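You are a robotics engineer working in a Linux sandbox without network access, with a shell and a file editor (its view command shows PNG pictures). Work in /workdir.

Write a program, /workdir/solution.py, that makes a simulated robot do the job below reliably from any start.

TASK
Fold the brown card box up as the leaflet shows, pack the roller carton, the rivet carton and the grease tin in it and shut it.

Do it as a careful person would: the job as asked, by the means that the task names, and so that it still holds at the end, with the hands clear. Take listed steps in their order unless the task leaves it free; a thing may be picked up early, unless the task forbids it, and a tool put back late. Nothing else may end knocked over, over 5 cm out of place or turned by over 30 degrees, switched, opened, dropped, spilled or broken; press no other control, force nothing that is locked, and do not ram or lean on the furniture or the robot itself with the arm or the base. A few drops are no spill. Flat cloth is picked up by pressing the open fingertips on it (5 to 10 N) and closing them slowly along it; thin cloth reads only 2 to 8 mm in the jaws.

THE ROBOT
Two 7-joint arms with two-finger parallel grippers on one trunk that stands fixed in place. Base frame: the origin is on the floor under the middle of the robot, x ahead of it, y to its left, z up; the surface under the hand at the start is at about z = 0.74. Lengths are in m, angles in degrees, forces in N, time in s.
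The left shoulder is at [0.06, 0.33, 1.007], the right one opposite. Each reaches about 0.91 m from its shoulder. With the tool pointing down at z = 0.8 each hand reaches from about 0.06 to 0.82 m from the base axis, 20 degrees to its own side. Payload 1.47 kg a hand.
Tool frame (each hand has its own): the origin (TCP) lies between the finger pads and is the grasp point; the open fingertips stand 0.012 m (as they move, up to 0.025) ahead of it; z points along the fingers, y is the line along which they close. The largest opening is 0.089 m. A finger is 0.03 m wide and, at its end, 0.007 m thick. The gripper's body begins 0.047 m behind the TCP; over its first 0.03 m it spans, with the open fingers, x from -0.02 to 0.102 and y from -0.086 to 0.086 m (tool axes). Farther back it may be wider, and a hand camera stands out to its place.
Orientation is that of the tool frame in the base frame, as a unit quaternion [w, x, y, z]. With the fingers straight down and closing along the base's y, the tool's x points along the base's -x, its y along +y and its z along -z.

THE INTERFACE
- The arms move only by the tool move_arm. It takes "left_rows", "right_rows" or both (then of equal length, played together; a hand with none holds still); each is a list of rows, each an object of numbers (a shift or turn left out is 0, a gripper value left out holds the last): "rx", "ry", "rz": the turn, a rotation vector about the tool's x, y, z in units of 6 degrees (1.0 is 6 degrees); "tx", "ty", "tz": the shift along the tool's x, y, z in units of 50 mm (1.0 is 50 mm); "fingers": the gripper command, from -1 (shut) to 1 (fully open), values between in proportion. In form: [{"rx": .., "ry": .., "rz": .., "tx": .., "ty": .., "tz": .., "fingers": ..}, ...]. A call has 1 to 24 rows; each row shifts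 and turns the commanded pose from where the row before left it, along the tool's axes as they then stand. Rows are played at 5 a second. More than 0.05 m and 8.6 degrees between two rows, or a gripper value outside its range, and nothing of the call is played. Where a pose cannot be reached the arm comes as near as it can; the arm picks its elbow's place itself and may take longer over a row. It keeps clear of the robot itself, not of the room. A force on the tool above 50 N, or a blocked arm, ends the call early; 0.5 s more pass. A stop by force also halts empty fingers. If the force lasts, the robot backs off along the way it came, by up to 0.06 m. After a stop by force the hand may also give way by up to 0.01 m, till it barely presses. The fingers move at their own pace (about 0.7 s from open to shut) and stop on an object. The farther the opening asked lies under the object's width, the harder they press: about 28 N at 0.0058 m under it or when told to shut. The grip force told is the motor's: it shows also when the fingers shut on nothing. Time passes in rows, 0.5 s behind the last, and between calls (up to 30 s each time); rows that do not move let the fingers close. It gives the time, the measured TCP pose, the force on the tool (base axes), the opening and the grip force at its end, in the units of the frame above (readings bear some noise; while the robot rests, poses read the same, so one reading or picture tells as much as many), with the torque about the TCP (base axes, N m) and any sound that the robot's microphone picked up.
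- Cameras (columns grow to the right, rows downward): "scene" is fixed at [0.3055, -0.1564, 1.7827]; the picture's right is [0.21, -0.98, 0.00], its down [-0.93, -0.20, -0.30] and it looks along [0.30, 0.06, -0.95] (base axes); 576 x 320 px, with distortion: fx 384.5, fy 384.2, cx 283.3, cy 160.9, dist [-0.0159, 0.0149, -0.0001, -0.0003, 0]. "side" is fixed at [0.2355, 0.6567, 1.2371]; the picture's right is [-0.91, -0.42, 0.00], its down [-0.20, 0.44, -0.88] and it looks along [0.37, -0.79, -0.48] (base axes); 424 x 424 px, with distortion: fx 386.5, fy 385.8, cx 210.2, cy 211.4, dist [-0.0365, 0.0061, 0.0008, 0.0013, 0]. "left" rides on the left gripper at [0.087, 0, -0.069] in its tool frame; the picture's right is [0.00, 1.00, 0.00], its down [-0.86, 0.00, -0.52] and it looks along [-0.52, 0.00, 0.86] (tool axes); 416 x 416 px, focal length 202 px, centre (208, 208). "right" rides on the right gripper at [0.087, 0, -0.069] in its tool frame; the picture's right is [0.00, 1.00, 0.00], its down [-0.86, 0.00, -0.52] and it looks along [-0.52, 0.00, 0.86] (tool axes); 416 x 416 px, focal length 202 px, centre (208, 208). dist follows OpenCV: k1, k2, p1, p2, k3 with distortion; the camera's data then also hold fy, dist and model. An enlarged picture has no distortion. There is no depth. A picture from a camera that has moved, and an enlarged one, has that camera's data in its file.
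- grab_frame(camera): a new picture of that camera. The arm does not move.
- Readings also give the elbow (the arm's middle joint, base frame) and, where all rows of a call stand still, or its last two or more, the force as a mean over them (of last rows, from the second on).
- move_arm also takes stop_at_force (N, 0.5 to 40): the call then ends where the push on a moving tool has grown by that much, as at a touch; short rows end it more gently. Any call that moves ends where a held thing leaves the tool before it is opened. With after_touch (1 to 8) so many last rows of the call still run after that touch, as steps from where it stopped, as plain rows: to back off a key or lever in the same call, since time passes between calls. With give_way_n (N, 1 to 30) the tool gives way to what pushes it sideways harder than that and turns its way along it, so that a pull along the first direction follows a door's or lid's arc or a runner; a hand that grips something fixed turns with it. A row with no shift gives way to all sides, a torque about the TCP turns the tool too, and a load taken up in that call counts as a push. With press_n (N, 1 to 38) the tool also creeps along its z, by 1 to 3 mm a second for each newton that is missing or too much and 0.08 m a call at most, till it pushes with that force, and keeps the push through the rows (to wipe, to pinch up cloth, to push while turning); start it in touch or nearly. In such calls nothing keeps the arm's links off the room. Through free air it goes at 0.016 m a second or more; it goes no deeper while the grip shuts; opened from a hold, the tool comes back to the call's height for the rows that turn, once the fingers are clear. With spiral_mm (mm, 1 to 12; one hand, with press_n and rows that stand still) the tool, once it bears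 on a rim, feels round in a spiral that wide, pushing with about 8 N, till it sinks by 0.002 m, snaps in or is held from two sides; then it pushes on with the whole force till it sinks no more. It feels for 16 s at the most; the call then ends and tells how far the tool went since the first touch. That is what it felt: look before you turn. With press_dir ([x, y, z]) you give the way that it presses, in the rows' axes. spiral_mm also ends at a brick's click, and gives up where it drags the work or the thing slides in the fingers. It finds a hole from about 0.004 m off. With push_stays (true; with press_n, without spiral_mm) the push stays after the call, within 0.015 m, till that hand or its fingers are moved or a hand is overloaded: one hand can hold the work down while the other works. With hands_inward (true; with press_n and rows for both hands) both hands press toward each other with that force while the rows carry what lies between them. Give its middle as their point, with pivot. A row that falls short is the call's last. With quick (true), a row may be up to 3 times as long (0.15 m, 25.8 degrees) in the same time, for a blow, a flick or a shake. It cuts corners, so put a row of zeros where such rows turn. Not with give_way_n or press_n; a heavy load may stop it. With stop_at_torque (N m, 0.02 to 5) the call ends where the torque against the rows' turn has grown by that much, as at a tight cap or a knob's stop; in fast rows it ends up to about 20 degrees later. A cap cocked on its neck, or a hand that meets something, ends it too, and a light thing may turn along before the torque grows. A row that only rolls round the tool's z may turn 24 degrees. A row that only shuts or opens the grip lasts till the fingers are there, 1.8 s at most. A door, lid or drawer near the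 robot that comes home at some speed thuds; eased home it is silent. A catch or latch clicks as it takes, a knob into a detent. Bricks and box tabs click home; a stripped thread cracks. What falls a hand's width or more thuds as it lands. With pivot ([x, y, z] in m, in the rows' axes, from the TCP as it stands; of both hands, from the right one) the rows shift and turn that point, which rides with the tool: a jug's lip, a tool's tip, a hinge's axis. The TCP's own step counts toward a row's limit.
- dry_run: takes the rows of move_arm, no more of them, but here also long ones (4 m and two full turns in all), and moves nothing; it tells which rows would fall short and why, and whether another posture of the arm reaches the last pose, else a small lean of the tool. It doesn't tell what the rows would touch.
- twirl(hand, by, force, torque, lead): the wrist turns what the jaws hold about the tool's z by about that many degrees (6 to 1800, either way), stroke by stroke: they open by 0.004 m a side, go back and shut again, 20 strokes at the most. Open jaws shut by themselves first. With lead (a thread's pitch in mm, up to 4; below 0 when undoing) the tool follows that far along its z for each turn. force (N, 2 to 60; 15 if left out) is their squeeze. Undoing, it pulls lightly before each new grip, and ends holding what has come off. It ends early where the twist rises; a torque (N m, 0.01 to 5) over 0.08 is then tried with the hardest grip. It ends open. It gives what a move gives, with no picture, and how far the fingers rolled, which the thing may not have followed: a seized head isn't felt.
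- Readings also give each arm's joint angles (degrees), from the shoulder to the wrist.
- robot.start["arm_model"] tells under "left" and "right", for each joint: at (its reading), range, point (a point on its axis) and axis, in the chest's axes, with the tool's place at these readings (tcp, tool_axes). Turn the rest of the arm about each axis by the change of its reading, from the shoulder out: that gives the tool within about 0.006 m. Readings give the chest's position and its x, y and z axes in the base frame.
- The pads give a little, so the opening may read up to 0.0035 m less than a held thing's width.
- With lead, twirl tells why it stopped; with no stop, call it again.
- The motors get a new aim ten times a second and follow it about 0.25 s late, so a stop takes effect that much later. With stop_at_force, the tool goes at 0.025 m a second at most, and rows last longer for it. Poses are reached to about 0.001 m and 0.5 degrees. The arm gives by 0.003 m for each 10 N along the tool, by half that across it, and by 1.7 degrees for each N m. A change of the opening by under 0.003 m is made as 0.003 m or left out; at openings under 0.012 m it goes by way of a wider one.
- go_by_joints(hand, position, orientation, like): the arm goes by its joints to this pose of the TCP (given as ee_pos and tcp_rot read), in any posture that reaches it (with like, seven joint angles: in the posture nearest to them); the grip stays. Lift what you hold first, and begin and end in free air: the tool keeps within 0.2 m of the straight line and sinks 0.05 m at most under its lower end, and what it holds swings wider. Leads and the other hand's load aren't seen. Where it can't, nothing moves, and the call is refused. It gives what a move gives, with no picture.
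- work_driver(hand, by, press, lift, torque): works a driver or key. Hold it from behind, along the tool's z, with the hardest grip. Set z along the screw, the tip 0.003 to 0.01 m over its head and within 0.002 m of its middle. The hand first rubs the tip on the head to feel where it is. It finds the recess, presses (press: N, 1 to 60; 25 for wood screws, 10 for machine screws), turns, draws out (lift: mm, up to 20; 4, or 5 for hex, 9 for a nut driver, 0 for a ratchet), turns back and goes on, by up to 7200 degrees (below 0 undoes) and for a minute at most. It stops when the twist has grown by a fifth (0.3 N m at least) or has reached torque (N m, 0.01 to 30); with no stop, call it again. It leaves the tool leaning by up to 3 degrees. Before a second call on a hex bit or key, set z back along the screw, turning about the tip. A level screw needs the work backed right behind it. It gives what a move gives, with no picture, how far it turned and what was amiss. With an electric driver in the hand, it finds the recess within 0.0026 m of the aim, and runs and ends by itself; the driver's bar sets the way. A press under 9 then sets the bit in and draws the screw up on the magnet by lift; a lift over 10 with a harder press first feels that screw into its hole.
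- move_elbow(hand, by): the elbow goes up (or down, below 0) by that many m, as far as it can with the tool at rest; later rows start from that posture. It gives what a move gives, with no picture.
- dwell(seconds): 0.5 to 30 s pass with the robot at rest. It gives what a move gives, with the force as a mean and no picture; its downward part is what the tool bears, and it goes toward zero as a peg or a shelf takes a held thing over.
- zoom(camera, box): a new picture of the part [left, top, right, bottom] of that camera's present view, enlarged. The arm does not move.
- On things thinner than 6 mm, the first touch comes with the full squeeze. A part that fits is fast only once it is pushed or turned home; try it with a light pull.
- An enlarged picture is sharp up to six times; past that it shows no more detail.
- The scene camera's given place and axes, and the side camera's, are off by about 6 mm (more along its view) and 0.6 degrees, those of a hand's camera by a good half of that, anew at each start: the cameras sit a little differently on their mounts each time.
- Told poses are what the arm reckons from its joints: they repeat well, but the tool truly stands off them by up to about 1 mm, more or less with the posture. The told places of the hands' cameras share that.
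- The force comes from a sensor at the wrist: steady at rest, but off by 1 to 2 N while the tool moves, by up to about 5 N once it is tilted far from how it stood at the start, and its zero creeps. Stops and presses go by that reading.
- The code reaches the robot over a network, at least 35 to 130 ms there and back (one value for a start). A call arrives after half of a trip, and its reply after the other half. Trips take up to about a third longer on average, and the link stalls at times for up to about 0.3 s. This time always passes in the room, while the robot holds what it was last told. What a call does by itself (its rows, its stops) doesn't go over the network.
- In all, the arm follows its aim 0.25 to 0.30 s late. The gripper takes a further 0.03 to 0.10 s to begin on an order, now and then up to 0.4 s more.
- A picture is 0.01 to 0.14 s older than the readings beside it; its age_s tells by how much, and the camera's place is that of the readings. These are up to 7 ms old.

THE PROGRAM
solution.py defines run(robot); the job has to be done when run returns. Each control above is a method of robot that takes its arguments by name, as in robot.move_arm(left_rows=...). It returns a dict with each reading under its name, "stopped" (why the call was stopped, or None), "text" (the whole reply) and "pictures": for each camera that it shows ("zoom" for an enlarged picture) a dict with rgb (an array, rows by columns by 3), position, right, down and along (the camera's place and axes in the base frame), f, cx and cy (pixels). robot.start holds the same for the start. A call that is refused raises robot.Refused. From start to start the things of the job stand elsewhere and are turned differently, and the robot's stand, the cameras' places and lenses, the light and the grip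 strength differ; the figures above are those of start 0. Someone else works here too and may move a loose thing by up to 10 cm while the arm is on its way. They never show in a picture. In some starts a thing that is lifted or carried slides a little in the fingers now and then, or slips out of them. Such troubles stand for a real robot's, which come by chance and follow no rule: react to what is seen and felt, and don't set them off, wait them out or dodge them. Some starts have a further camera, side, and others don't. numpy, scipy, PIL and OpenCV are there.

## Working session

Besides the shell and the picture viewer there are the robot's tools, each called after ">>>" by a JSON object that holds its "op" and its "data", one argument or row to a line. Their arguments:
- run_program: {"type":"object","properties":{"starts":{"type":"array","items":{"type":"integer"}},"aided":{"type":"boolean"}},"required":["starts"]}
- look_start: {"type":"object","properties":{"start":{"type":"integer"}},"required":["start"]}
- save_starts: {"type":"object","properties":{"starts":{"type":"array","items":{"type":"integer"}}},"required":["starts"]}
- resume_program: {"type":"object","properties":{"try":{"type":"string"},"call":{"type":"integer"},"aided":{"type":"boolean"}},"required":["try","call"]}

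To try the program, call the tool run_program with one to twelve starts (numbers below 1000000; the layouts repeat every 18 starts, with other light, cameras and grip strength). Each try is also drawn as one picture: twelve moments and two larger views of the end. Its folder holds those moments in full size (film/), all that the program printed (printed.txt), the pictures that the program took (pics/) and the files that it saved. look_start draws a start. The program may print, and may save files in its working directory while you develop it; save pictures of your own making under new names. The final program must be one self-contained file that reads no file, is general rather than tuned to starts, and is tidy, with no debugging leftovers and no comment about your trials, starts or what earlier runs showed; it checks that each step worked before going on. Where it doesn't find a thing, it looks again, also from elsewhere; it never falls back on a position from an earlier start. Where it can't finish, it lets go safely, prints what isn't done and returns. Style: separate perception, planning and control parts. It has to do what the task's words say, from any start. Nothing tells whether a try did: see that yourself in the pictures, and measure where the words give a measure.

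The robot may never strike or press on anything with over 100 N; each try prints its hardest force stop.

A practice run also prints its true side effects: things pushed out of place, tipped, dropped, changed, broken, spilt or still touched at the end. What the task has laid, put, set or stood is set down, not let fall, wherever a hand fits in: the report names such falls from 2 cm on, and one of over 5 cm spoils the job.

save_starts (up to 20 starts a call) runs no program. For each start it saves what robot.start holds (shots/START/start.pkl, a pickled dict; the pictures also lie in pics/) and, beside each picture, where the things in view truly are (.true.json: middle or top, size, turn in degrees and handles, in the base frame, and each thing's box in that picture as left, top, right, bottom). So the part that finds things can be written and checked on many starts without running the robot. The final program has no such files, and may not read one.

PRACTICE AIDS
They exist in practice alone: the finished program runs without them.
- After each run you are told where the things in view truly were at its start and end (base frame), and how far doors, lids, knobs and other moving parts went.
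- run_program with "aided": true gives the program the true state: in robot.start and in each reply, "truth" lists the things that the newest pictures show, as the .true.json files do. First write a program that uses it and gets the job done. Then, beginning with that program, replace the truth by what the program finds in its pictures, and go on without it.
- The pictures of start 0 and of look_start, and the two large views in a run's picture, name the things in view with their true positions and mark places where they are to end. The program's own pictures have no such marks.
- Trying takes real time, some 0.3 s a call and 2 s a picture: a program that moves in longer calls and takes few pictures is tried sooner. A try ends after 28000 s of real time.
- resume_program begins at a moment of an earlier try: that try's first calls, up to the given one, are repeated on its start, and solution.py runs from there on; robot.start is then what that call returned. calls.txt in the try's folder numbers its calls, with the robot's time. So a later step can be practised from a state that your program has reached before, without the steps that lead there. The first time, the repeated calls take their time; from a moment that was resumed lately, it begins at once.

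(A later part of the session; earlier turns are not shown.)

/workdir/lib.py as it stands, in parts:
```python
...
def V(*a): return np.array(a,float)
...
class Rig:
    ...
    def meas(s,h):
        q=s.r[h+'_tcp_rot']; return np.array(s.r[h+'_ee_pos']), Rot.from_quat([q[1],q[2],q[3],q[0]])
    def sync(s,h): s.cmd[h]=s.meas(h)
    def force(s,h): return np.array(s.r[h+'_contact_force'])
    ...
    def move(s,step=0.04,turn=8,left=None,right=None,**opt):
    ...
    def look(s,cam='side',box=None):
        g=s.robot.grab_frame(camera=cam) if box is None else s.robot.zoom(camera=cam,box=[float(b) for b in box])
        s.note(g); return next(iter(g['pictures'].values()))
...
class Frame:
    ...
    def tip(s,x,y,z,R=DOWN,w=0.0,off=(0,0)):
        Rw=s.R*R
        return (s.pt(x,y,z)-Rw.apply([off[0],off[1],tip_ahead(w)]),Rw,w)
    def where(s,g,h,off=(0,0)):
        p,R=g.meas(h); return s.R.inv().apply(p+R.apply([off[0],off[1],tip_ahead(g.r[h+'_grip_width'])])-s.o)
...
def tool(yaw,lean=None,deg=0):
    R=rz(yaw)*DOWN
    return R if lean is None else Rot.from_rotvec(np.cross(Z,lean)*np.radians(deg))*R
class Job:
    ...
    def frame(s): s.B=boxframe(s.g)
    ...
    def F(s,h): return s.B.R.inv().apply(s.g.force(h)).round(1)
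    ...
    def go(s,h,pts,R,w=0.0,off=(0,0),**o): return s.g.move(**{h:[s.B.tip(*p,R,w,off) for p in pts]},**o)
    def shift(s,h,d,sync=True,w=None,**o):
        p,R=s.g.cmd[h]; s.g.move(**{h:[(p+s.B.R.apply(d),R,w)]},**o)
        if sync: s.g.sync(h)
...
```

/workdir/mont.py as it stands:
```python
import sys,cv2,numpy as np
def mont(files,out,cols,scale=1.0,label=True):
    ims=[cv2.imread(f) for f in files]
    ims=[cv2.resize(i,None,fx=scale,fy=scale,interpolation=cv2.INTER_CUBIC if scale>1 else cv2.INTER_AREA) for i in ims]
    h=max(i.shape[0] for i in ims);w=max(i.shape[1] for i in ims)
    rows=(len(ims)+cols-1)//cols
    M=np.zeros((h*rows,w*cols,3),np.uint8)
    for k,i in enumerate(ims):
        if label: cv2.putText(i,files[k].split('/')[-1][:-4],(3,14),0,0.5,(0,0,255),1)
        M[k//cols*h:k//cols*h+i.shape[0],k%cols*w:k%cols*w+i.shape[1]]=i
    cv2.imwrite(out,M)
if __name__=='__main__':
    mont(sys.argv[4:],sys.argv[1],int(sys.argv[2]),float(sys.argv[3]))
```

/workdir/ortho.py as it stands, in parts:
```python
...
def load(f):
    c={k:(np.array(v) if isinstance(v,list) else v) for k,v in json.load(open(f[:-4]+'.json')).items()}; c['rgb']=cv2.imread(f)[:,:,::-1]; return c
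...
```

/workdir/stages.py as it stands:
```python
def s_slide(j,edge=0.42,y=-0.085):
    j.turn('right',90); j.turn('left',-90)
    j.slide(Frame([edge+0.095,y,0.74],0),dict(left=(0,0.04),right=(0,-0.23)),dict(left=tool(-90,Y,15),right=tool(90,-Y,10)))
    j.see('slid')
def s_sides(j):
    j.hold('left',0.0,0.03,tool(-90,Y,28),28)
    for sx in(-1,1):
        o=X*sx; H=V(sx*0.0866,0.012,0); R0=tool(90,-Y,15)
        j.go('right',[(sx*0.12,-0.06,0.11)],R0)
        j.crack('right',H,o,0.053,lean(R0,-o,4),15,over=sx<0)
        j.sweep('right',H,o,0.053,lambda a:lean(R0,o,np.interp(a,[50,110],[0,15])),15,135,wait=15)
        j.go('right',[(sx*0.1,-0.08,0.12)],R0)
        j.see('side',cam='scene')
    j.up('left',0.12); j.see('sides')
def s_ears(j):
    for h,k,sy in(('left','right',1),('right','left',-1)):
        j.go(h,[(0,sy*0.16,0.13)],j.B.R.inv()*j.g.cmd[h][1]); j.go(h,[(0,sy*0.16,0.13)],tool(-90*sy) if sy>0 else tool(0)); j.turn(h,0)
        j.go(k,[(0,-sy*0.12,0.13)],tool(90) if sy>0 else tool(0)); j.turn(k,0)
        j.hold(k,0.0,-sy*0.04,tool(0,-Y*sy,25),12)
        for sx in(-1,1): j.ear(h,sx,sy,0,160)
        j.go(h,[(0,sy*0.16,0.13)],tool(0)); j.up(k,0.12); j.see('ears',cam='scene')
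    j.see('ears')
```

>>> {"op": "resume_program", "data": {
  "try": "011_start0",
  "call": 12,
  "aided": true
}}

```text
start 0: the program ran to its end; ended at 90 s after 48 calls; force stops 0; side effects: none; picture: runs/014_start0/film.png
truly, at the start (base frame, m): brown card box middle [0.591, -0.059, 0.741], turned -176.0 degrees; roller carton middle [0.48, 0.193, 0.75], turned 129.0 degrees; brown card box inside top [0.591, -0.061, 0.743], turned -176.0 degrees; rivet carton middle [0.772, 0.164, 0.748], turned 171.0 degrees; grease tin middle [0.692, -0.465, 0.748], turned -8.0 degrees; brown card box right back ear middle [0.487, -0.185, 0.741], turned to 0.0 degrees (shut 90.0, open 0.0); brown card box right front ear middle [0.469, 0.05, 0.741], turned to -0.0 degrees (shut 90.0, open 0.0); brown card box inner wall middle [0.577, 0.118, 0.741], turned to -0.0 degrees (shut 90.0, open 0.0); brown card box right side middle [0.478, -0.068, 0.741], turned to 0.0 degrees (shut 90.0, open 0.0); brown card box wall top middle [0.58, 0.089, 0.741], turned to -0.0 degrees (shut 90.0, open 0.0); brown card box front wall middle [0.582, 0.059, 0.741], turned to -0.0 degrees (shut 90.0, open 0.0); brown card box right lid wing middle [0.506, -0.301, 0.741], turned to 0.0 degrees (shut 90.0, open 0.0); brown card box back wall middle [0.599, -0.177, 0.741], turned to -0.0 degrees (shut 90.0, open 0.0); brown card box lid middle [0.608, -0.29, 0.741], turned to 0.0 degrees (shut 90.0, open 0.0); brown card box left front ear middle [0.695, 0.066, 0.741], turned to -0.0 degrees (shut 90.0, open 0.0); brown card box left back ear middle [0.712, -0.168, 0.741], turned to 0.0 degrees (shut 90.0, open 0.0)
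truly, at the end (base frame, m): brown card box middle [0.572, -0.09, 0.741], turned -179.0 degrees; roller carton middle [0.48, 0.193, 0.75], turned 129.0 degrees; brown card box inside top [0.572, -0.092, 0.743], turned -179.0 degrees; rivet carton middle [0.772, 0.164, 0.748], turned 171.0 degrees; grease tin middle [0.692, -0.465, 0.748], turned -8.0 degrees; brown card box right side middle [0.459, -0.092, 0.742], turned to 1.1 degrees (shut 90.0, open 0.0); brown card box front wall middle [0.57, 0.028, 0.742], turned to 0.0 degrees (shut 90.0, open 0.0); brown card box left side middle [0.685, -0.088, 0.742], turned to 0.2 degrees (shut 90.0, open 0.0); brown card box wall top middle [0.569, 0.058, 0.742], turned to -0.0 degrees (shut 90.0, open 0.0); brown card box right front ear middle [0.457, 0.026, 0.742], turned to 0.0 degrees (shut 90.0, open 0.0); brown card box right back ear middle [0.461, -0.209, 0.742], turned to 0.1 degrees (shut 90.0, open 0.0); brown card box back wall middle [0.574, -0.208, 0.741], turned to 0.0 degrees (shut 90.0, open 0.0); brown card box left front ear middle [0.683, 0.03, 0.742], turned to 0.2 degrees (shut 90.0, open 0.0); brown card box inner wall middle [0.569, 0.088, 0.742], turned to -0.0 degrees (shut 90.0, open 0.0); brown card box left back ear middle [0.687, -0.206, 0.742], turned to 0.1 degrees (shut 90.0, open 0.0); leaflet middle [0.832, -0.14, 0.887], turned -90.0 degrees
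truly, parts that move: brown card box right back ear turns from 90 (shut) to 0 (open) degrees: 0 at the start, 0 to 0.1 on the way, 0.1 at the end; brown card box right front ear turns from 90 (shut) to 0 (open) degrees: -0 at the start, -0 to 0.1 on the way, 0 at the end; brown card box inner wall turns from 90 (shut) to 0 (open) degrees: -0 at the start, -0 to -0 on the way, -0 at the end; brown card box right side turns from 90 (shut) to 0 (open) degrees: 0 at the start, 0 to 8 on the way, 1.1 at the end; brown card box wall top turns from 90 (shut) to 0 (open) degrees: -0 at the start, -0 to -0 on the way, -0 at the end; brown card box front wall turns from 90 (shut) to 0 (open) degrees: -0 at the start, -0 to 0.1 on the way, 0 at the end; brown card box right lid wing turns from 90 (shut) to 0 (open) degrees: 0 at the start, 0 to 0.1 on the way, 0.1 at the end; brown card box back wall turns from 90 (shut) to 0 (open) degrees: -0 at the start, -0 to 0.1 on the way, 0 at the end
== a
  depth 11.8 [-4.6  4.5 17.4] [ 1.2 10.9  9.6]
  depth 18.1 [-7.6  6.8 28.1] [2.9 9.8 9.4]
  depth 19.0 [-7.6  6.8 28. ] [3.  9.7 9.4]
pre r [-133.7   11.6   -0.9] F [-10.6  -0.9   3.9]  t=34.8 box [0.547, -0.085, 0.741] -179.0 0 {}
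 crack12 r [-128.6   10.8    6.7] F [-13.5  -0.7  -0.9]  t=37.4 box [0.551, -0.085, 0.741] -179.0 0 {'rs': 8.0}
cracked t=38.9 box [0.551, -0.085, 0.741] -179.0 0 {}
  holder l [-0.5 11.6  9.4] F [ 3.9  0.7 22.3]  t=38.9 box [0.551, -0.085, 0.741] -179.0 0 {}
end t=41.5 box [0.547, -0.083, 0.741] -178.0 0 {}
== b
  depth 11.8 [-5.6  3.3 14.4] [31.8 10.8  6.3]
  depth 19.6 [-7.9  5.2 25.1] [33.4  9.7  6.4]
  depth 22.1 [-8.9  6.5 28. ] [33.5  9.6  6.4]
pre r [-126.    12.3   -4.4] F [-2.6  1.3  2.3]  t=57.7 box [0.564, -0.087, 0.741] -179.0 0 {}
 crack12 r [-124.6   12.    -1.8] F [-13.8   2.   -7.9]  t=60.4 box [0.565, -0.087, 0.741] -179.0 0 {}
cracked t=62.0 box [0.569, -0.087, 0.741] -179.0 0 {'rs': 1.2}
  holder l [12.5 14.4  6.7] F [1.  0.5 3.3]  t=62.0 box [0.569, -0.087, 0.741] -179.0 0 {'rs': 1.2}
end t=64.6 box [0.569, -0.087, 0.741] -179.0 0 {'rs': 1.2}
== c
  depth 11.9 [-4.3  4.  15.2] [ 1.4 10.5  3.4]
  depth 19.3 [-7.   6.7 25.3] [3.  9.4 3.3]
  depth 21.7 [-7.8  7.4 28.3] [3.6 8.6 3.2]
pre r [-145.6   11.5    0.2] F [-13.9  -1.3   7.8]  t=83.0 box [0.572, -0.09, 0.741] -179.0 0 {'rs': 1.2}
 crack12 r [-128.2   11.4   11.8] F [-0.5  1.   0.3]  t=85.6 box [0.572, -0.09, 0.741] -179.0 0 {'rs': 1.2}
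cracked t=87.1 box [0.572, -0.09, 0.741] -179.0 0 {'rs': 1.1}
  holder l [ 1.  11.5  4.6] F [-0.1  1.   3.4]  t=87.1 box [0.572, -0.09, 0.741] -179.0 0 {'rs': 1.1}
end t=89.7 box [0.572, -0.09, 0.741] -179.0 0 {'rs': 1.1}
```

```bash
cd /workdir
cat > exp.py <<'E'
def run(robot):
    j=Job(robot); g=j.g; h='right'
    for name,R,w,d in(('closed up',tool(0),0,-X),('open up',tool(0),0.088,-X),('w30 up',tool(0),0.03,-Y),('closed leanY15',tool(0,-Y,15),0,-X),('closed leanX15',tool(0,-X,15),0,X),('open leanY20',tool(0,-Y,20),0.06,X)):
        j.frame(); b0=j.B.o.copy(); x,y=0,-0.06
        j.go(h,[(x,y,0.08),(x,y,0.025)],R,w); f0=j.F(h)
        j.go(h,[(x,y,-0.005)],R,w,stop_at_force=3,step=0.002); p0=g.meas(h)[0]; z0=j.B.where(g,h)[2]
        j.shift(h,-Z*0.006,sync=False,step=0.003); out=[]
        for i in range(2):
            j.shift(h,d*0.012,sync=False,step=0.003); b=V(*g.truth['brown card box']['centre'])
            out.append(((j.F(h)-f0).round(1),((g.meas(h)[0]-p0)*1000).round(1)[:2],((b-b0)*1000).round()[:2]))
        print(name,'z0 %.1f'%(z0*1000),*out[0],'|',*out[1]); j.shift(h,Z*0.06); g.look('side')
    for name,R,w in(('table closed',tool(0),0),('table open',tool(0),0.05),('table lean',tool(0,-Y,15),0)):
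        p=V(0.47,-0.48,0.74); W=Frame(p,0)
        g.move(right=[W.tip(0,0,0.08,R,w),W.tip(0,0,0.015,R,w)]); f0=g.force(h)
        g.move(right=[W.tip(0,0,-0.005,R,w)],stop_at_force=3,step=0.002); z0=W.where(g,h)[2]
        q=g.cmd[h][0]
        g.move(right=[(q-Z*0.005,R,None)]); g.move(right=[(q-Z*0.005+X*0.02,R,None)],step=0.003); print(name,'z0 %.1f'%(z0*1000),(g.force(h)-f0).round(1))
        g.move(right=[W.tip(0,0,0.08,R,w)]); g.sync(h)
E
cat lib.py stages.py exp.py > solution.py
```

```text
(no output)
```

>>> {"op": "run_program", "data": {
  "starts": [0],
  "aided": true
}}

```text
start 0: the program ran to its end; ended at 86 s after 59 calls; force stops 0; side effects: none; picture: runs/015_start0/film.png
truly, at the start (base frame, m): brown card box middle [0.591, -0.059, 0.741], turned -176.0 degrees; roller carton middle [0.48, 0.193, 0.75], turned 129.0 degrees; brown card box inside top [0.591, -0.061, 0.743], turned -176.0 degrees; rivet carton middle [0.772, 0.164, 0.748], turned 171.0 degrees; grease tin middle [0.692, -0.465, 0.748], turned -8.0 degrees; brown card box right back ear middle [0.487, -0.185, 0.741], turned to 0.0 degrees (shut 90.0, open 0.0); brown card box right front ear middle [0.469, 0.05, 0.741], turned to -0.0 degrees (shut 90.0, open 0.0); brown card box inner wall middle [0.577, 0.118, 0.741], turned to -0.0 degrees (shut 90.0, open 0.0); brown card box right side middle [0.478, -0.068, 0.741], turned to 0.0 degrees (shut 90.0, open 0.0); brown card box wall top middle [0.58, 0.089, 0.741], turned to -0.0 degrees (shut 90.0, open 0.0); brown card box front wall middle [0.582, 0.059, 0.741], turned to -0.0 degrees (shut 90.0, open 0.0); brown card box right lid wing middle [0.506, -0.301, 0.741], turned to 0.0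 degrees (shut 90.0, open 0.0); brown card box back wall middle [0.599, -0.177, 0.741], turned to -0.0 degrees (shut 90.0, open 0.0); brown card box lid middle [0.608, -0.29, 0.741], turned to 0.0 degrees (shut 90.0, open 0.0); brown card box left front ear middle [0.695, 0.066, 0.741], turned to -0.0 degrees (shut 90.0, open 0.0); brown card box left back ear middle [0.712, -0.168, 0.741], turned to 0.0 degrees (shut 90.0, open 0.0)
truly, at the end (base frame, m): brown card box middle [0.582, -0.061, 0.741], turned -176.0 degrees; roller carton middle [0.48, 0.193, 0.75], turned 129.0 degrees; brown card box inside top [0.582, -0.063, 0.743], turned -176.0 degrees; rivet carton middle [0.772, 0.164, 0.748], turned 171.0 degrees; grease tin middle [0.692, -0.465, 0.748], turned -8.0 degrees; brown card box lid flap middle [0.608, -0.4, 0.741], turned to 0.0 degrees (shut 90.0, open 0.0); brown card box right lid wing middle [0.497, -0.303, 0.742], turned to 0.0 degrees (shut 90.0, open 0.0); brown card box lid middle [0.6, -0.292, 0.741], turned to -0.0 degrees (shut 90.0, open 0.0); brown card box right front ear middle [0.46, 0.047, 0.742], turned to -0.0 degrees (shut 90.0, open 0.0); brown card box inner wall middle [0.568, 0.116, 0.742], turned to 0.0 degrees (shut 90.0, open 0.0); brown card box wall top middle [0.57, 0.087, 0.742], turned to 0.0 degrees (shut 90.0, open 0.0); brown card box right back ear middle [0.478, -0.187, 0.742], turned to 0.1 degrees (shut 90.0, open 0.0); brown card box left lid wing middle [0.702, -0.287, 0.742], turned to 0.0 degrees (shut 90.0, open 0.0); brown card box front wall middle [0.573, 0.057, 0.742], turned to 0.1 degrees (shut 90.0, open 0.0); brown card box back wall middle [0.591, -0.179, 0.741], turned to 0.0 degrees (shut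 90.0, open 0.0); brown card box right side middle [0.469, -0.07, 0.742], turned to 0.2 degrees (shut 90.0, open 0.0)
truly, parts that move: brown card box right back ear turns from 90 (shut) to 0 (open) degrees: 0 at the start, 0 to 0.1 on the way, 0.1 at the end; brown card box right front ear turns from 90 (shut) to 0 (open) degrees: -0 at the start, -0 to -0 on the way, -0 at the end; brown card box inner wall turns from 90 (shut) to 0 (open) degrees: -0 at the start, -0 to -0 on the way, 0 at the end; brown card box right side turns from 90 (shut) to 0 (open) degrees: 0 at the start, 0 to 0.2 on the way, 0.2 at the end; brown card box wall top turns from 90 (shut) to 0 (open) degrees: -0 at the start, -0 to -0 on the way, 0 at the end; brown card box front wall turns from 90 (shut) to 0 (open) degrees: -0 at the start, -0 to 0.2 on the way, 0.1 at the end; brown card box right lid wing turns from 90 (shut) to 0 (open) degrees: 0 at the start, 0 to 0 on the way, 0 at the end; brown card box back wall turns from 90 (shut) to 0 (open) degrees: -0 at the start, -0 to -0 on the way, 0 at the end
closed up z0 2.7 [ 2.6 -0.3  7.2] [-8.9 -0.6] [-6.  0.] | [ 2.8 -0.5  7.3] [-20.2  -1. ] [-14.   0.]
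open up z0 2.8 [ 2.9 -0.7  7.6] [-7.5 -0.4] [-6. -1.] | [ 2.9 -0.6  7.4] [-19.5  -1.1] [-16.  -1.]
   >> 21.1 stopped in row 2 (right hand): the held thing left the tool; the commanded pose is now the measured one
w30 up z0 2.7 [-1.3  3.5  8.4] [ 2.  -7.7] [ 2. -4.] | [0.  3.2 8. ] [  3.8 -20. ] [  4. -12.]
closed leanY15 z0 3.8 [3.3 0.7 7.6] [-7.2 -1.5] [-5. -1.] | [3.7 0.5 8. ] [-19.5  -2.5] [-15.  -2.]
closed leanX15 z0 6.7 [-4.1 -0.5 11.4] [12.   2.4] [11.  2.] | [-4.   0.1 11.8] [23.1  3.7] [21.  4.]
open leanY20 z0 15.0 [-1.2 -0.5  2.1] [12.2  0.1] [9. 8.] | [-1.2 -0.1  2. ] [23.9  1.4] [17. 11.]
table closed z0 0.0 [-7.3 -0.2 13.6]
table open z0 0.4 [-3.7 -0.9 10.7]
   >> 80.2 the right forearm leant on something, up to 26 N | stopped in row 4 (right hand): the arm was blocked (forearm on something outside); the commanded pose is now the measured one
   >> 82.0 the right forearm leant on something, up to 49 N | hardest press of base, trunk or arm so far: 49 N | stopped in row 3 (right hand): the arm was blocked (forearm on something outside); the commanded pose is now the measured one
   >> 83.1 the right forearm leant on something, up to 13 N | hardest press of base, trunk or arm so far: 49 N | stopped in row 1 (right hand): the arm was blocked (forearm on something outside); the commanded pose is now the measured one
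   >> 85.0 the right forearm leant on something, up to 53 N | hardest press of base, trunk or arm so far: 52 N | stopped in row 3 (right hand): the arm was blocked (forearm on something outside); the commanded pose is now the measured one
table lean z0 79.0 [ 0.3 -0.5  0. ]
   >> 86.0 the right forearm leant on something, up to 16 N | hardest press of base, trunk or arm so far: 52 N | stopped in row 1 (right hand): the arm was blocked (forearm on something outside); the commanded pose is now the measured one
```

View /workdir/runs/015_start0/film.png

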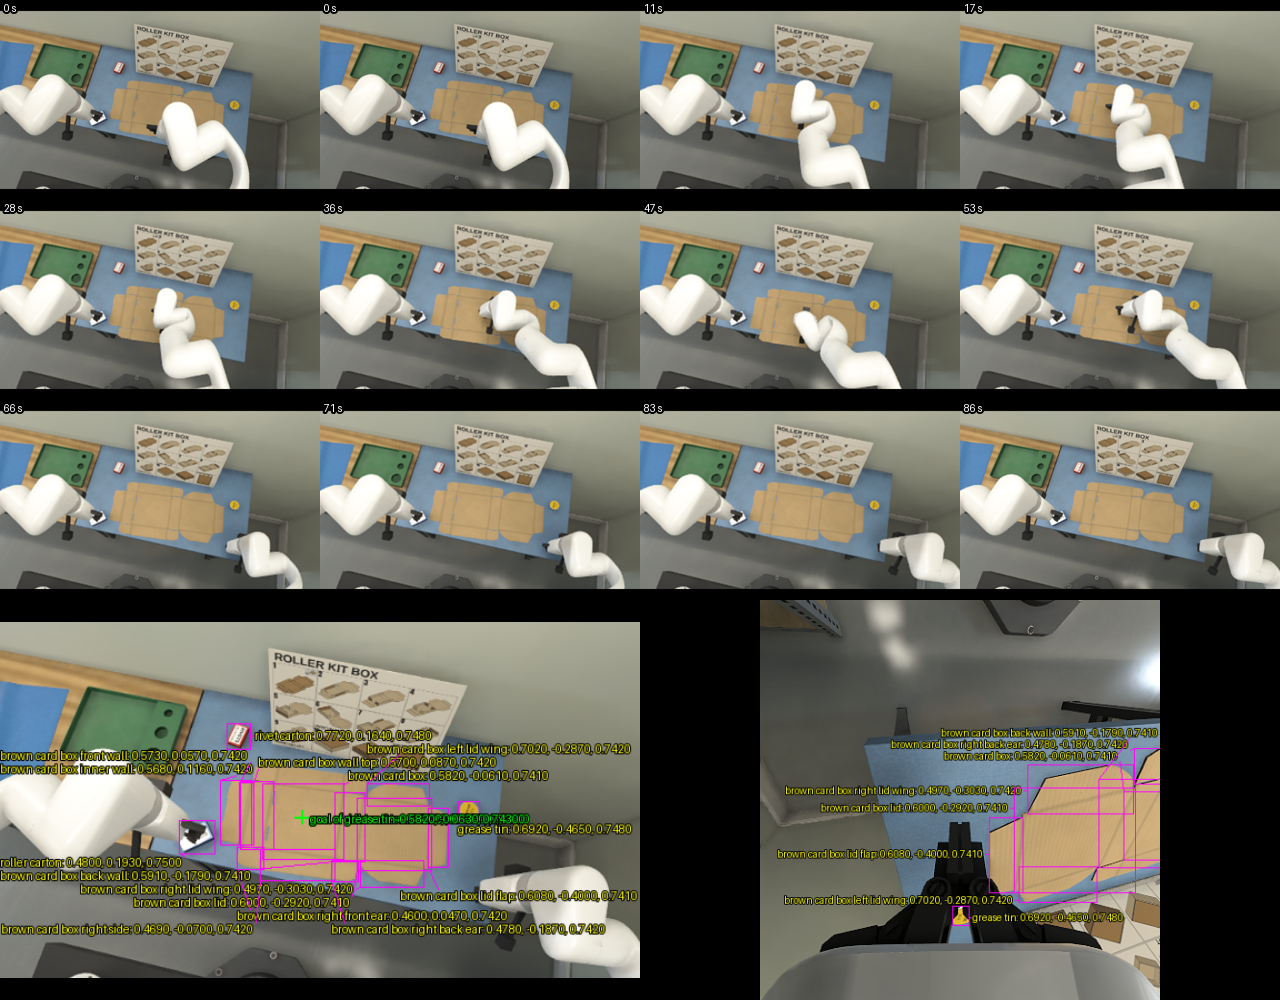

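```bash
cd /workdir && python3 - <<'E'
import pickle,numpy as np
np.set_printoptions(precision=3,suppress=True,linewidth=200)
s=pickle.load(open('shots/0/start.pkl','rb'))
m=s['arm_model']
for h in m:
    print(h, type(m[h]), list(m[h].keys()) if isinstance(m[h],dict) else '')
    if isinstance(m[h],dict):
        for k,v in m[h].items():
            if k=='joints':
                for q in v: print('  ',q)
            else: print('  ',k,v)
for n in range(18):
    s=pickle.load(open(f'shots/{n}/start.pkl','rb'))
    print(n,np.array(s['left_ee_pos']),np.array(s['right_ee_pos']),np.array(s['right_elbow']),np.array(s['left_elbow']),np.array(s['chest position']),list(s['pictures']))
E
```

```text
left <class 'dict'> ['at', 'range', 'point', 'axis', 'slides', 'tcp', 'tool_axes']
   at [39.9, -12.18, -13.37, 119.97, -2.92, 71.87, -152.17]
   range [[-175.0, 175.0], [-116.0, 118.0], [-175.0, 175.0], [-3.0, 181.0], [-175.0, 175.0], [-95.0, 178.0], [-175.0, 175.0]]
   point [[0.06, 0.33, 0.0], [0.06, 0.33, 0.0], [0.0126, 0.3696, 0.2864], [0.0587, 0.3469, 0.2972], [0.37, 0.1878, 0.2644], [0.37, 0.1878, 0.2644], [0.4373, 0.1524, 0.1674]]
   axis [[0.0, 0.0, -1.0], [0.6414, 0.7672, 0.0], [0.1618, -0.1353, -0.9775], [0.4506, 0.8914, -0.0488], [-0.8414, 0.4423, 0.3106], [0.4652, 0.8852, -0.0003], [-0.0003, 0.0005, 1.0]]
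   slides [False, False, False, False, False, False, False]
   tcp [0.4373, 0.1523, 0.0176]
   tool_axes [[-1.0, -0.0018, -0.0003], [-0.0018, 1.0, -0.0005], [0.0003, -0.0005, -1.0]]
right <class 'dict'> ['at', 'range', 'point', 'axis', 'slides', 'tcp', 'tool_axes']
   at [82.16, -25.64, -49.13, 120.45, -19.56, 77.62, -139.83]
   range [[-175.0, 175.0], [-116.0, 118.0], [-175.0, 175.0], [-3.0, 181.0], [-175.0, 175.0], [-95.0, 178.0], [-175.0, 175.0]]
   point [[0.06, -0.33, 0.0], [0.06, -0.33, 0.0], [0.0427, -0.4556, 0.2641], [0.0863, -0.4304, 0.279], [0.3701, -0.2236, 0.2775], [0.3701, -0.2236, 0.2775], [0.4282, -0.1743, 0.1806]]
   axis [[0.0, 0.0, 1.0], [-0.9907, 0.1364, 0.0], [-0.059, -0.4287, 0.9015], [-0.5552, 0.7646, 0.3273], [0.7451, 0.6321, -0.2127], [-0.6469, 0.7626, 0.0001], [0.0012, 0.0012, -1.0]]
   slides [False, False, False, False, False, False, False]
   tcp [0.4284, -0.1742, 0.0308]
   tool_axes [[-1.0, -0.0024, -0.0012], [-0.0024, 1.0, 0.0012], [0.0012, 0.0012, -1.0]]
0 [0.437 0.152 1.025] [ 0.428 -0.174  1.038] [ 0.086 -0.43   1.286] [0.059 0.347 1.304] [-0.    -0.     1.007] ['scene', 'right', 'left', 'side']
1 [0.417 0.199 1.073] [ 0.435 -0.158  1.042] [ 0.091 -0.411  1.292] [0.027 0.373 1.3  ] [0.    0.    1.007] ['scene', 'right', 'left', 'side']
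2 [0.406 0.221 1.058] [ 0.573 -0.238  0.988] [ 0.207 -0.458  1.232] [0.012 0.384 1.296] [ 0.    -0.     1.007] ['scene', 'right', 'left', 'side']
3 [0.389 0.251 1.07 ] [ 0.381 -0.092  1.071] [ 0.046 -0.356  1.303] [-0.011  0.398  1.288] [ 0.    -0.     1.007] ['scene', 'right', 'left', 'side']
4 [0.487 0.22  0.983] [ 0.445 -0.127  1.006] [ 0.075 -0.333  1.304] [0.12  0.43  1.281] [-0.     0.     1.007] ['scene', 'right', 'left', 'side']
5 [0.437 0.306 0.989] [ 0.457 -0.071  1.006] [ 0.102 -0.302  1.3  ] [0.03  0.422 1.289] [0.    0.    1.007] ['scene', 'right', 'left', 'side']
6 [0.371 0.278 1.082] [ 0.459 -0.061  1.025] [ 0.107 -0.301  1.3  ] [0.001 0.479 1.258] [-0.     0.     1.007] ['scene', 'right', 'left', 'side']
7 [0.54  0.185 0.977] [ 0.466 -0.227  0.98 ] [ 0.087 -0.41   1.292] [0.191 0.428 1.256] [-0.    -0.     1.007] ['scene', 'right', 'left', 'side']
8 [0.466 0.262 0.993] [ 0.432 -0.166  1.058] [ 0.092 -0.424  1.288] [0.095 0.472 1.266] [-0.     0.     1.007] ['scene', 'right', 'left', 'side']
9 [0.435 0.159 1.025] [ 0.393 -0.243  1.047] [ 0.053 -0.497  1.253] [0.055 0.351 1.304] [-0.     0.     1.007] ['scene', 'right', 'left', 'side']
10 [0.425 0.185 1.031] [ 0.435 -0.156  1.031] [ 0.091 -0.408  1.293] [0.038 0.365 1.302] [-0.    -0.     1.007] ['scene', 'right', 'left', 'side']
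11 [0.456 0.078 1.041] [ 0.54  -0.3    1.022] [ 0.135 -0.437  1.275] [0.096 0.306 1.302] [ 0.    -0.     1.007] ['scene', 'right', 'left', 'side']
12 [0.45  0.107 1.025] [ 0.5   -0.262  0.986] [ 0.1   -0.395  1.295] [0.08  0.317 1.304] [-0.    -0.     1.007] ['scene', 'right', 'left', 'side']
13 [0.384 0.078 1.079] [ 0.446 -0.388  1.063] [ 0.048 -0.235  1.289] [0.049 0.342 1.304] [ 0.    -0.     1.007] ['scene', 'right', 'left', 'side']
14 [0.417 0.2   1.074] [ 0.418 -0.199  1.037] [ 0.08  -0.459  1.274] [0.027 0.373 1.3  ] [-0.    -0.     1.007] ['scene', 'right', 'left', 'side']
15 [0.305 0.647 0.989] [ 0.453 -0.094  1.048] [ 0.087 -0.314  1.303] [0.029 0.33  1.303] [-0.    -0.     1.007] ['scene', 'right', 'left', 'side']
16 [0.454 0.353 0.974] [ 0.384 -0.078  1.06 ] [ 0.051 -0.345  1.304] [0.056 0.211 1.28 ] [ 0.    -0.     1.007] ['scene', 'right', 'left', 'side']
17 [0.427 0.338 1.041] [ 0.385 -0.072  1.071] [ 0.052 -0.34   1.304] [0.043 0.517 1.238] [0.    0.    1.007] ['scene', 'right', 'left', 'side']
```

```bash
cd /workdir && cat ortho.py table.py show.py; python3 table.py 2>&1 | tail -20; tail -8 runs/015*/calls.txt
```

```text
import json,cv2,numpy as np
def load(f):
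    c={k:(np.array(v) if isinstance(v,list) else v) for k,v in json.load(open(f[:-4]+'.json')).items()}; c['rgb']=cv2.imread(f)[:,:,::-1]; return c
def project(c,P):
    d=P-c['position']; z=d@c['along']; x=d@c['right']/z; y=d@c['down']/z
    if 'dist' in c:
        k1,k2,p1,p2,k3=c['dist']; r=x*x+y*y; s=1+k1*r+k2*r*r+k3*r**3
        x,y=x*s+2*p1*x*y+p2*(r+2*x*x),y*s+p1*(r+2*y*y)+2*p2*x*y
    return np.stack([c['cx']+c['f']*x,c['cy']+c.get('fy',c['f'])*y],-1)
def ortho(c,o,yaw,xr,yr,res,z):
    X,Y=np.meshgrid(np.arange(xr[1],xr[0],-res),np.arange(yr[1],yr[0],-res),indexing='ij')
    a=np.radians(yaw); P=np.stack([o[0]+X*np.cos(a)-Y*np.sin(a),o[1]+X*np.sin(a)+Y*np.cos(a),X*0+z],-1)
    uv=project(c,P).astype(np.float32)
    return cv2.remap(np.ascontiguousarray(c['rgb']),uv[...,0]-0.5,uv[...,1]-0.5,cv2.INTER_CUBIC)
if __name__=='__main__':
    ims=[ortho(load(f'runs/002_start0/pics/{k}_zoom.png'),(0.591,-0.059),4.1,(-0.16,0.16),(-0.39,0.23),0.0004,0.743) for k in('017','018')]
    M=ims[1].copy(); j=int((0.23+0.1)/0.0004); M[:,j:]=ims[0][:,j:]
    M=np.ascontiguousarray(M[:,:,::-1])
    for x in range(-150,151,50):
        for y in range(-350,201,50):
            u=int((230-y)/0.4);v=int((160-x)/0.4); cv2.drawMarker(M,(u,v),(0,0,255),0,8,1)
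            if x==-150: cv2.putText(M,str(y),(u-15,v+18),0,0.5,(0,0,255),1)
            if y==200: cv2.putText(M,str(x),(u-55,v+5),0,0.5,(0,0,255),1)
    cv2.imwrite('v/a.png',M)
from show import *
from ortho import project
out=[]
for n in range(18):
    s=pickle.load(open(f'shots/{n}/start.pkl','rb')); T=things(n)
    X,Y=np.meshgrid(np.arange(1.05,0.2,-0.003),np.arange(0.65,-0.8,-0.003),indexing='ij')
    P=np.stack([X,Y,X*0+0.74],-1); ims=[];m=np.zeros(X.shape,bool)
    for c in('scene','left','right','side'):
        p=s['pictures'][c]; uv=project(p,P).astype(np.float32)
        im=cv2.remap(p['rgb'],uv[...,0]-.5,uv[...,1]-.5,cv2.INTER_LINEAR).astype(float); ims.append(im)
        if c=='scene' or c=='right': m|=(im[...,2]>1.35*im[...,0])&(im[...,2]>70)
    m=cv2.morphologyEx(m.astype(np.uint8),cv2.MORPH_OPEN,np.ones((3,3)))
    k,l,st,_=cv2.connectedComponentsWithStats(m); b=T['brown card box']['centre']
    keep=[i for i in range(1,k) if st[i,4]>600 and abs(Y[l==i].mean()-b[1]+0.1)<0.45 and abs(X[l==i].mean()-b[0])<0.3]
    m=np.isin(l,keep); r=cv2.minAreaRect(np.stack([X[m],Y[m]],1).astype(np.float32)); c=cv2.boxPoints(r)
    print(n,'box',b[:2],(T['brown card box']['yaw']+360)%360-180,'mat x %.3f..%.3f y %.3f..%.3f ang %.1f'%(np.sort(c[:,0])[:2].mean(),np.sort(c[:,0])[2:].mean(),np.sort(c[:,1])[:2].mean(),np.sort(c[:,1])[2:].mean(),(r[2]+45)%90-45))
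    im=ims[0].astype(np.uint8)[:,:,::-1].copy(); cv2.putText(im,str(n),(5,25),0,1,(0,0,255),2); out.append(cv2.resize(im,None,fx=.8,fy=.8,interpolation=cv2.INTER_AREA))
cv2.imwrite('v/a.png',np.vstack([np.hstack(out[i:i+4]) for i in range(0,16,4)]))
import sys,json,pickle,numpy as np,cv2
def things(n):
    out={}
    for c in ['scene','right','left','side']:
        try: d=json.load(open(f'shots/{n}/pics/000_{c}.true.json'))
        except Exception: continue
        for t in d['things']: out[t['name']]=t
    return out
if __name__=='__main__':
    for n in range(18):
        T=things(n)
        s=pickle.load(open(f'shots/{n}/start.pkl','rb'))
        print(n,list(s['pictures']),s['left_ee_pos'],s['right_ee_pos'],s['chest position'])
        for k,t in T.items():
            if 'size' in t: print('   ',k,t.get('centre',t.get('top')),t['size'],t['yaw'])
0 box [0.591, -0.059] 4.0 mat x 0.417..0.885 y -0.550..0.281 ang 0.0
1 box [0.563, -0.026] -10.0 mat x 0.421..0.902 y -0.541..0.300 ang -0.3
2 box [0.586, -0.012] -18.0 mat x 0.426..0.903 y -0.505..0.344 ang 0.0
3 box [0.653, 0.03] -16.0 mat x 0.465..0.942 y -0.445..0.395 ang 0.0
4 box [0.616, 0.007] -13.0 mat x 0.465..0.942 y -0.445..0.380 ang 0.0
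5 box [0.597, 0.117] 6.0 mat x 0.419..0.896 y -0.448..0.407 ang 0.3
6 box [0.522, 0.143] -20.0 mat x 0.376..0.842 y -0.392..0.453 ang -0.3
7 box [0.548, -0.013] -11.0 mat x 0.376..0.858 y -0.497..0.355 ang -0.6
8 box [0.499, 0.029] -16.0 mat x 0.328..0.791 y -0.447..0.393 ang -0.3
9 box [0.555, -0.036] 7.0 mat x 0.360..0.849 y -0.547..0.302 ang 0.0
10 box [0.452, -0.034] -16.0 mat x 0.585..0.661 y -0.225..-0.104 ang 4.8
11 box [0.639, -0.128] 3.0 mat x 0.465..0.941 y -0.592..0.251 ang 0.3
12 box [0.614, -0.085] -1.0 mat x 0.416..0.884 y -0.589..0.246 ang -0.3
13 box [0.482, -0.109] -5.0 mat x 0.318..0.792 y -0.589..0.245 ang 0.0
14 box [0.466, -0.02] -1.0 mat x 0.566..0.703 y -0.400..-0.027 ang 11.5
15 box [0.542, 0.094] -9.0 mat x 0.366..0.840 y -0.442..0.418 ang 0.4
16 box [0.544, 0.086] 2.0 mat x 0.420..0.909 y -0.442..0.401 ang 0.0
17 box [0.564, 0.074] -7.0 mat x 0.000..0.000 y 0.000..0.000 ang 0.0
52 74.9 s move_arm
53 77.6 s move_arm
54 78.8 s move_arm
55 80.2 s move_arm
56 82.0 s move_arm
57 83.1 s move_arm
58 85.0 s move_arm
59 86.0 s move_arm
```

```bash
cd /workdir && python3 mont.py v/m.png 3 0.8 shots/{5,6,13,16,17,3}/pics/000_scene.png; ls shots/5/pics
```

```text
000_left.json
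000_left.png
000_left.true.json
000_right.json
000_right.png
000_right.true.json
000_scene.json
000_scene.png
000_scene.true.json
000_side.json
000_side.png
000_side.true.json
```

View /workdir/v/m.png

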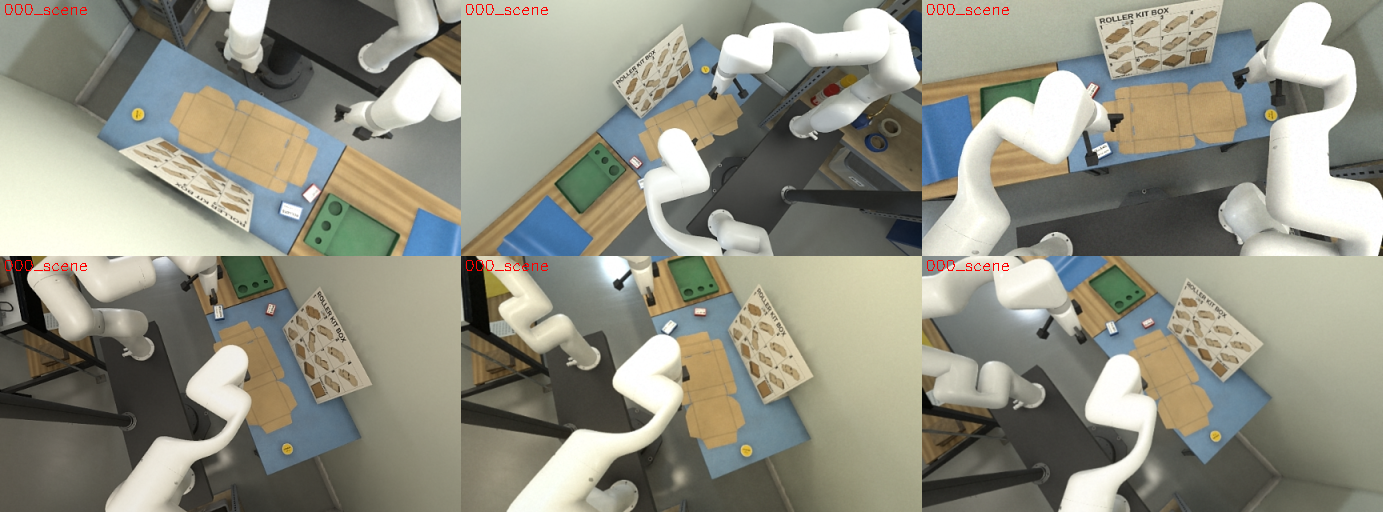

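```bash
cd /workdir && python3 mont.py v/m.png 3 1.1 shots/6/pics/000_scene.png shots/6/pics/000_side.png shots/0/pics/000_side.png shots/5/pics/000_scene.png shots/6/pics/000_right.png shots/13/pics/000_right.png; cat mont.py
```

```text
import sys,cv2,numpy as np
def mont(files,out,cols,scale=1.0,label=True):
    ims=[cv2.imread(f) for f in files]
    ims=[cv2.resize(i,None,fx=scale,fy=scale,interpolation=cv2.INTER_CUBIC if scale>1 else cv2.INTER_AREA) for i in ims]
    h=max(i.shape[0] for i in ims);w=max(i.shape[1] for i in ims)
    rows=(len(ims)+cols-1)//cols
    M=np.zeros((h*rows,w*cols,3),np.uint8)
    for k,i in enumerate(ims):
        if label: cv2.putText(i,files[k].split('/')[-1][:-4],(3,14),0,0.5,(0,0,255),1)
        M[k//cols*h:k//cols*h+i.shape[0],k%cols*w:k%cols*w+i.shape[1]]=i
    cv2.imwrite(out,M)
if __name__=='__main__':
    mont(sys.argv[4:],sys.argv[1],int(sys.argv[2]),float(sys.argv[3]))
```

View /workdir/v/m.png

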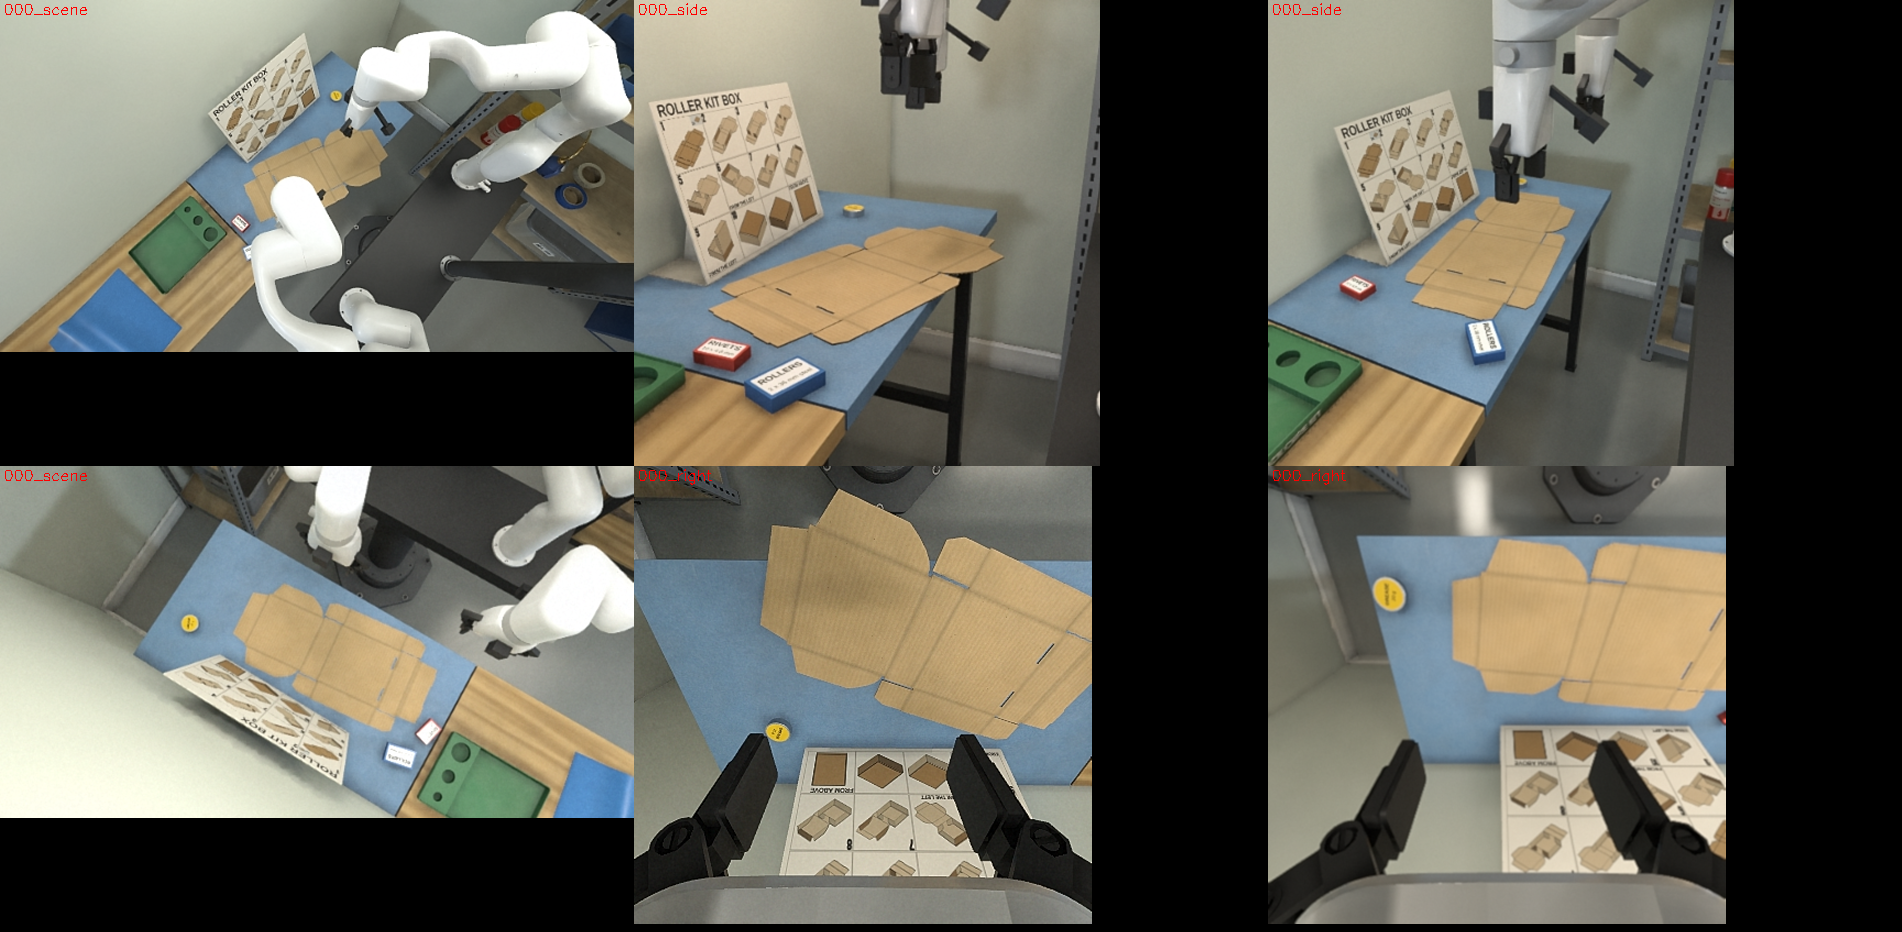

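```bash
cd /workdir && python3 - <<'E'
from ortho import *
np.set_printoptions(precision=3,suppress=True)
def hit(f,u,v,z=0):
    c=load(f); d=c['along']+c['right']*(u-c['cx'])/c['f']+c['down']*(v-c['cy'])/c['f']; t=(z-c['position'][2])/d[2]; return c['position']+t*d
k=1.1
print('s0 post',hit('shots/0/pics/000_side.png',(1647-1268)/k,357/k),'wall',hit('shots/0/pics/000_side.png',(1620-1268)/k,292/k),'table corner',hit('shots/0/pics/000_side.png',(1610-1268)/k,190/k,0.74))
print('s5 post',hit('shots/5/pics/000_scene.png',247/k,66/k),'wall',hit('shots/5/pics/000_scene.png',185/k,55/k),hit('shots/5/pics/000_scene.png',120/k,135/k),'corner',hit('shots/5/pics/000_scene.png',222/k,54/k,0.74))
print('s6 post',hit('shots/6/pics/000_right.png',(740-634)/k,38/k),'wall',hit('shots/6/pics/000_side.png',(1040-634)/k,375/k),'corner',hit('shots/6/pics/000_side.png',(997-634)/k,210/k,0.74))
print('s13 post',hit('shots/13/pics/000_right.png',(1409-1268)/k,33/k),'wall',hit('shots/13/pics/000_right.png',(1330-1268)/k,100/k),'corner',hit('shots/13/pics/000_right.png',(1358-1268)/k,70/k,0.74))
print('plate',hit('shots/6/pics/000_scene.png',310/k,310/k,0.74),hit('shots/6/pics/000_scene.png',455/k,147/k,0.74))
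E
grep -n "elbow\|angles" runs/015*/printed.txt | head
```

```text
s0 post [ 0.222 -0.701  0.   ] wall [ 0.4   -1.084 -0.   ] table corner [ 0.424 -0.534  0.74 ]
s5 post [ 0.2  -0.65  0.  ] wall [ 0.311 -0.948  0.   ] [ 0.817 -0.99   0.   ] corner [ 0.428 -0.447  0.74 ]
s6 post [ 0.191 -0.526  0.   ] wall [ 0.274 -0.944  0.   ] corner [ 0.368 -0.382  0.74 ]
s13 post [ 0.154 -0.73   0.   ] wall [ 0.38  -1.124  0.   ] corner [ 0.329 -0.588  0.74 ]
plate [0.165 0.453 0.74 ] [ 0.163 -0.391  0.74 ]
```

```bash
cd /workdir
cat > exp.py <<'E'
def run(robot):
    j=Job(robot); g=j.g; L=[]
    for h,x,y,R in(('left',0,0.02,tool(0,Y,25)),('left',-0.1,0.12,tool(0)),('left',0.05,0.1,tool(0,Y,10)),('right',0,-0.02,tool(0,-Y,25)),('right',-0.08,-0.25,tool(0)),('right',0.11,-0.05,tool(0,-Y,10))):
        j.frame()
        j.go(h,[(x,y,0.08),(x,y,0.014)],R); f0=g.force(h); t0=V(*g.r[h+'_ft_torque']); e0=g.cmd[h][0]-g.meas(h)[0]
        j.go(h,[(x,y,-0.005)],R,stop_at_force=3,step=0.002); p,Rc=g.cmd[h]
        sg=1 if h=='left' else -1; u=V(0.06,0.33*sg,0)-p; u[2]=0; u/=np.linalg.norm(u); v=np.cross(Z,u)
        for a,b,c in((0,0,6),(2,0,12),(4,0,14),(6,0,14),(4,3,14),(4,-3,14),(2,0,6)):
            g.move(**{h:[(p+(u*a+v*b-Z*c)/1000,Rc,None)]*2})
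            m,Rm=g.meas(h); L.append(dict(h=h,q=g.r[h+'_joint angles'],d=m-g.cmd[h][0],dr=(Rm*Rc.inv()).as_rotvec(),F=g.force(h)-f0,T=V(*g.r[h+'_ft_torque'])-t0,p=m,u=u))
        print(h,'elbow',g.r[h+'_elbow'],e0)
        g.move(**{h:[(p+Z*0.1,Rc,None)]}); g.look('side')
        if h=='left' and x==0.05: j.go(h,[(0,0.3,0.15)],tool(0))
    pickle.dump((L,robot.start['arm_model']),open('comp.pkl','wb'))
E
cat lib.py stages.py exp.py > solution.py
```

```text
(no output)
```

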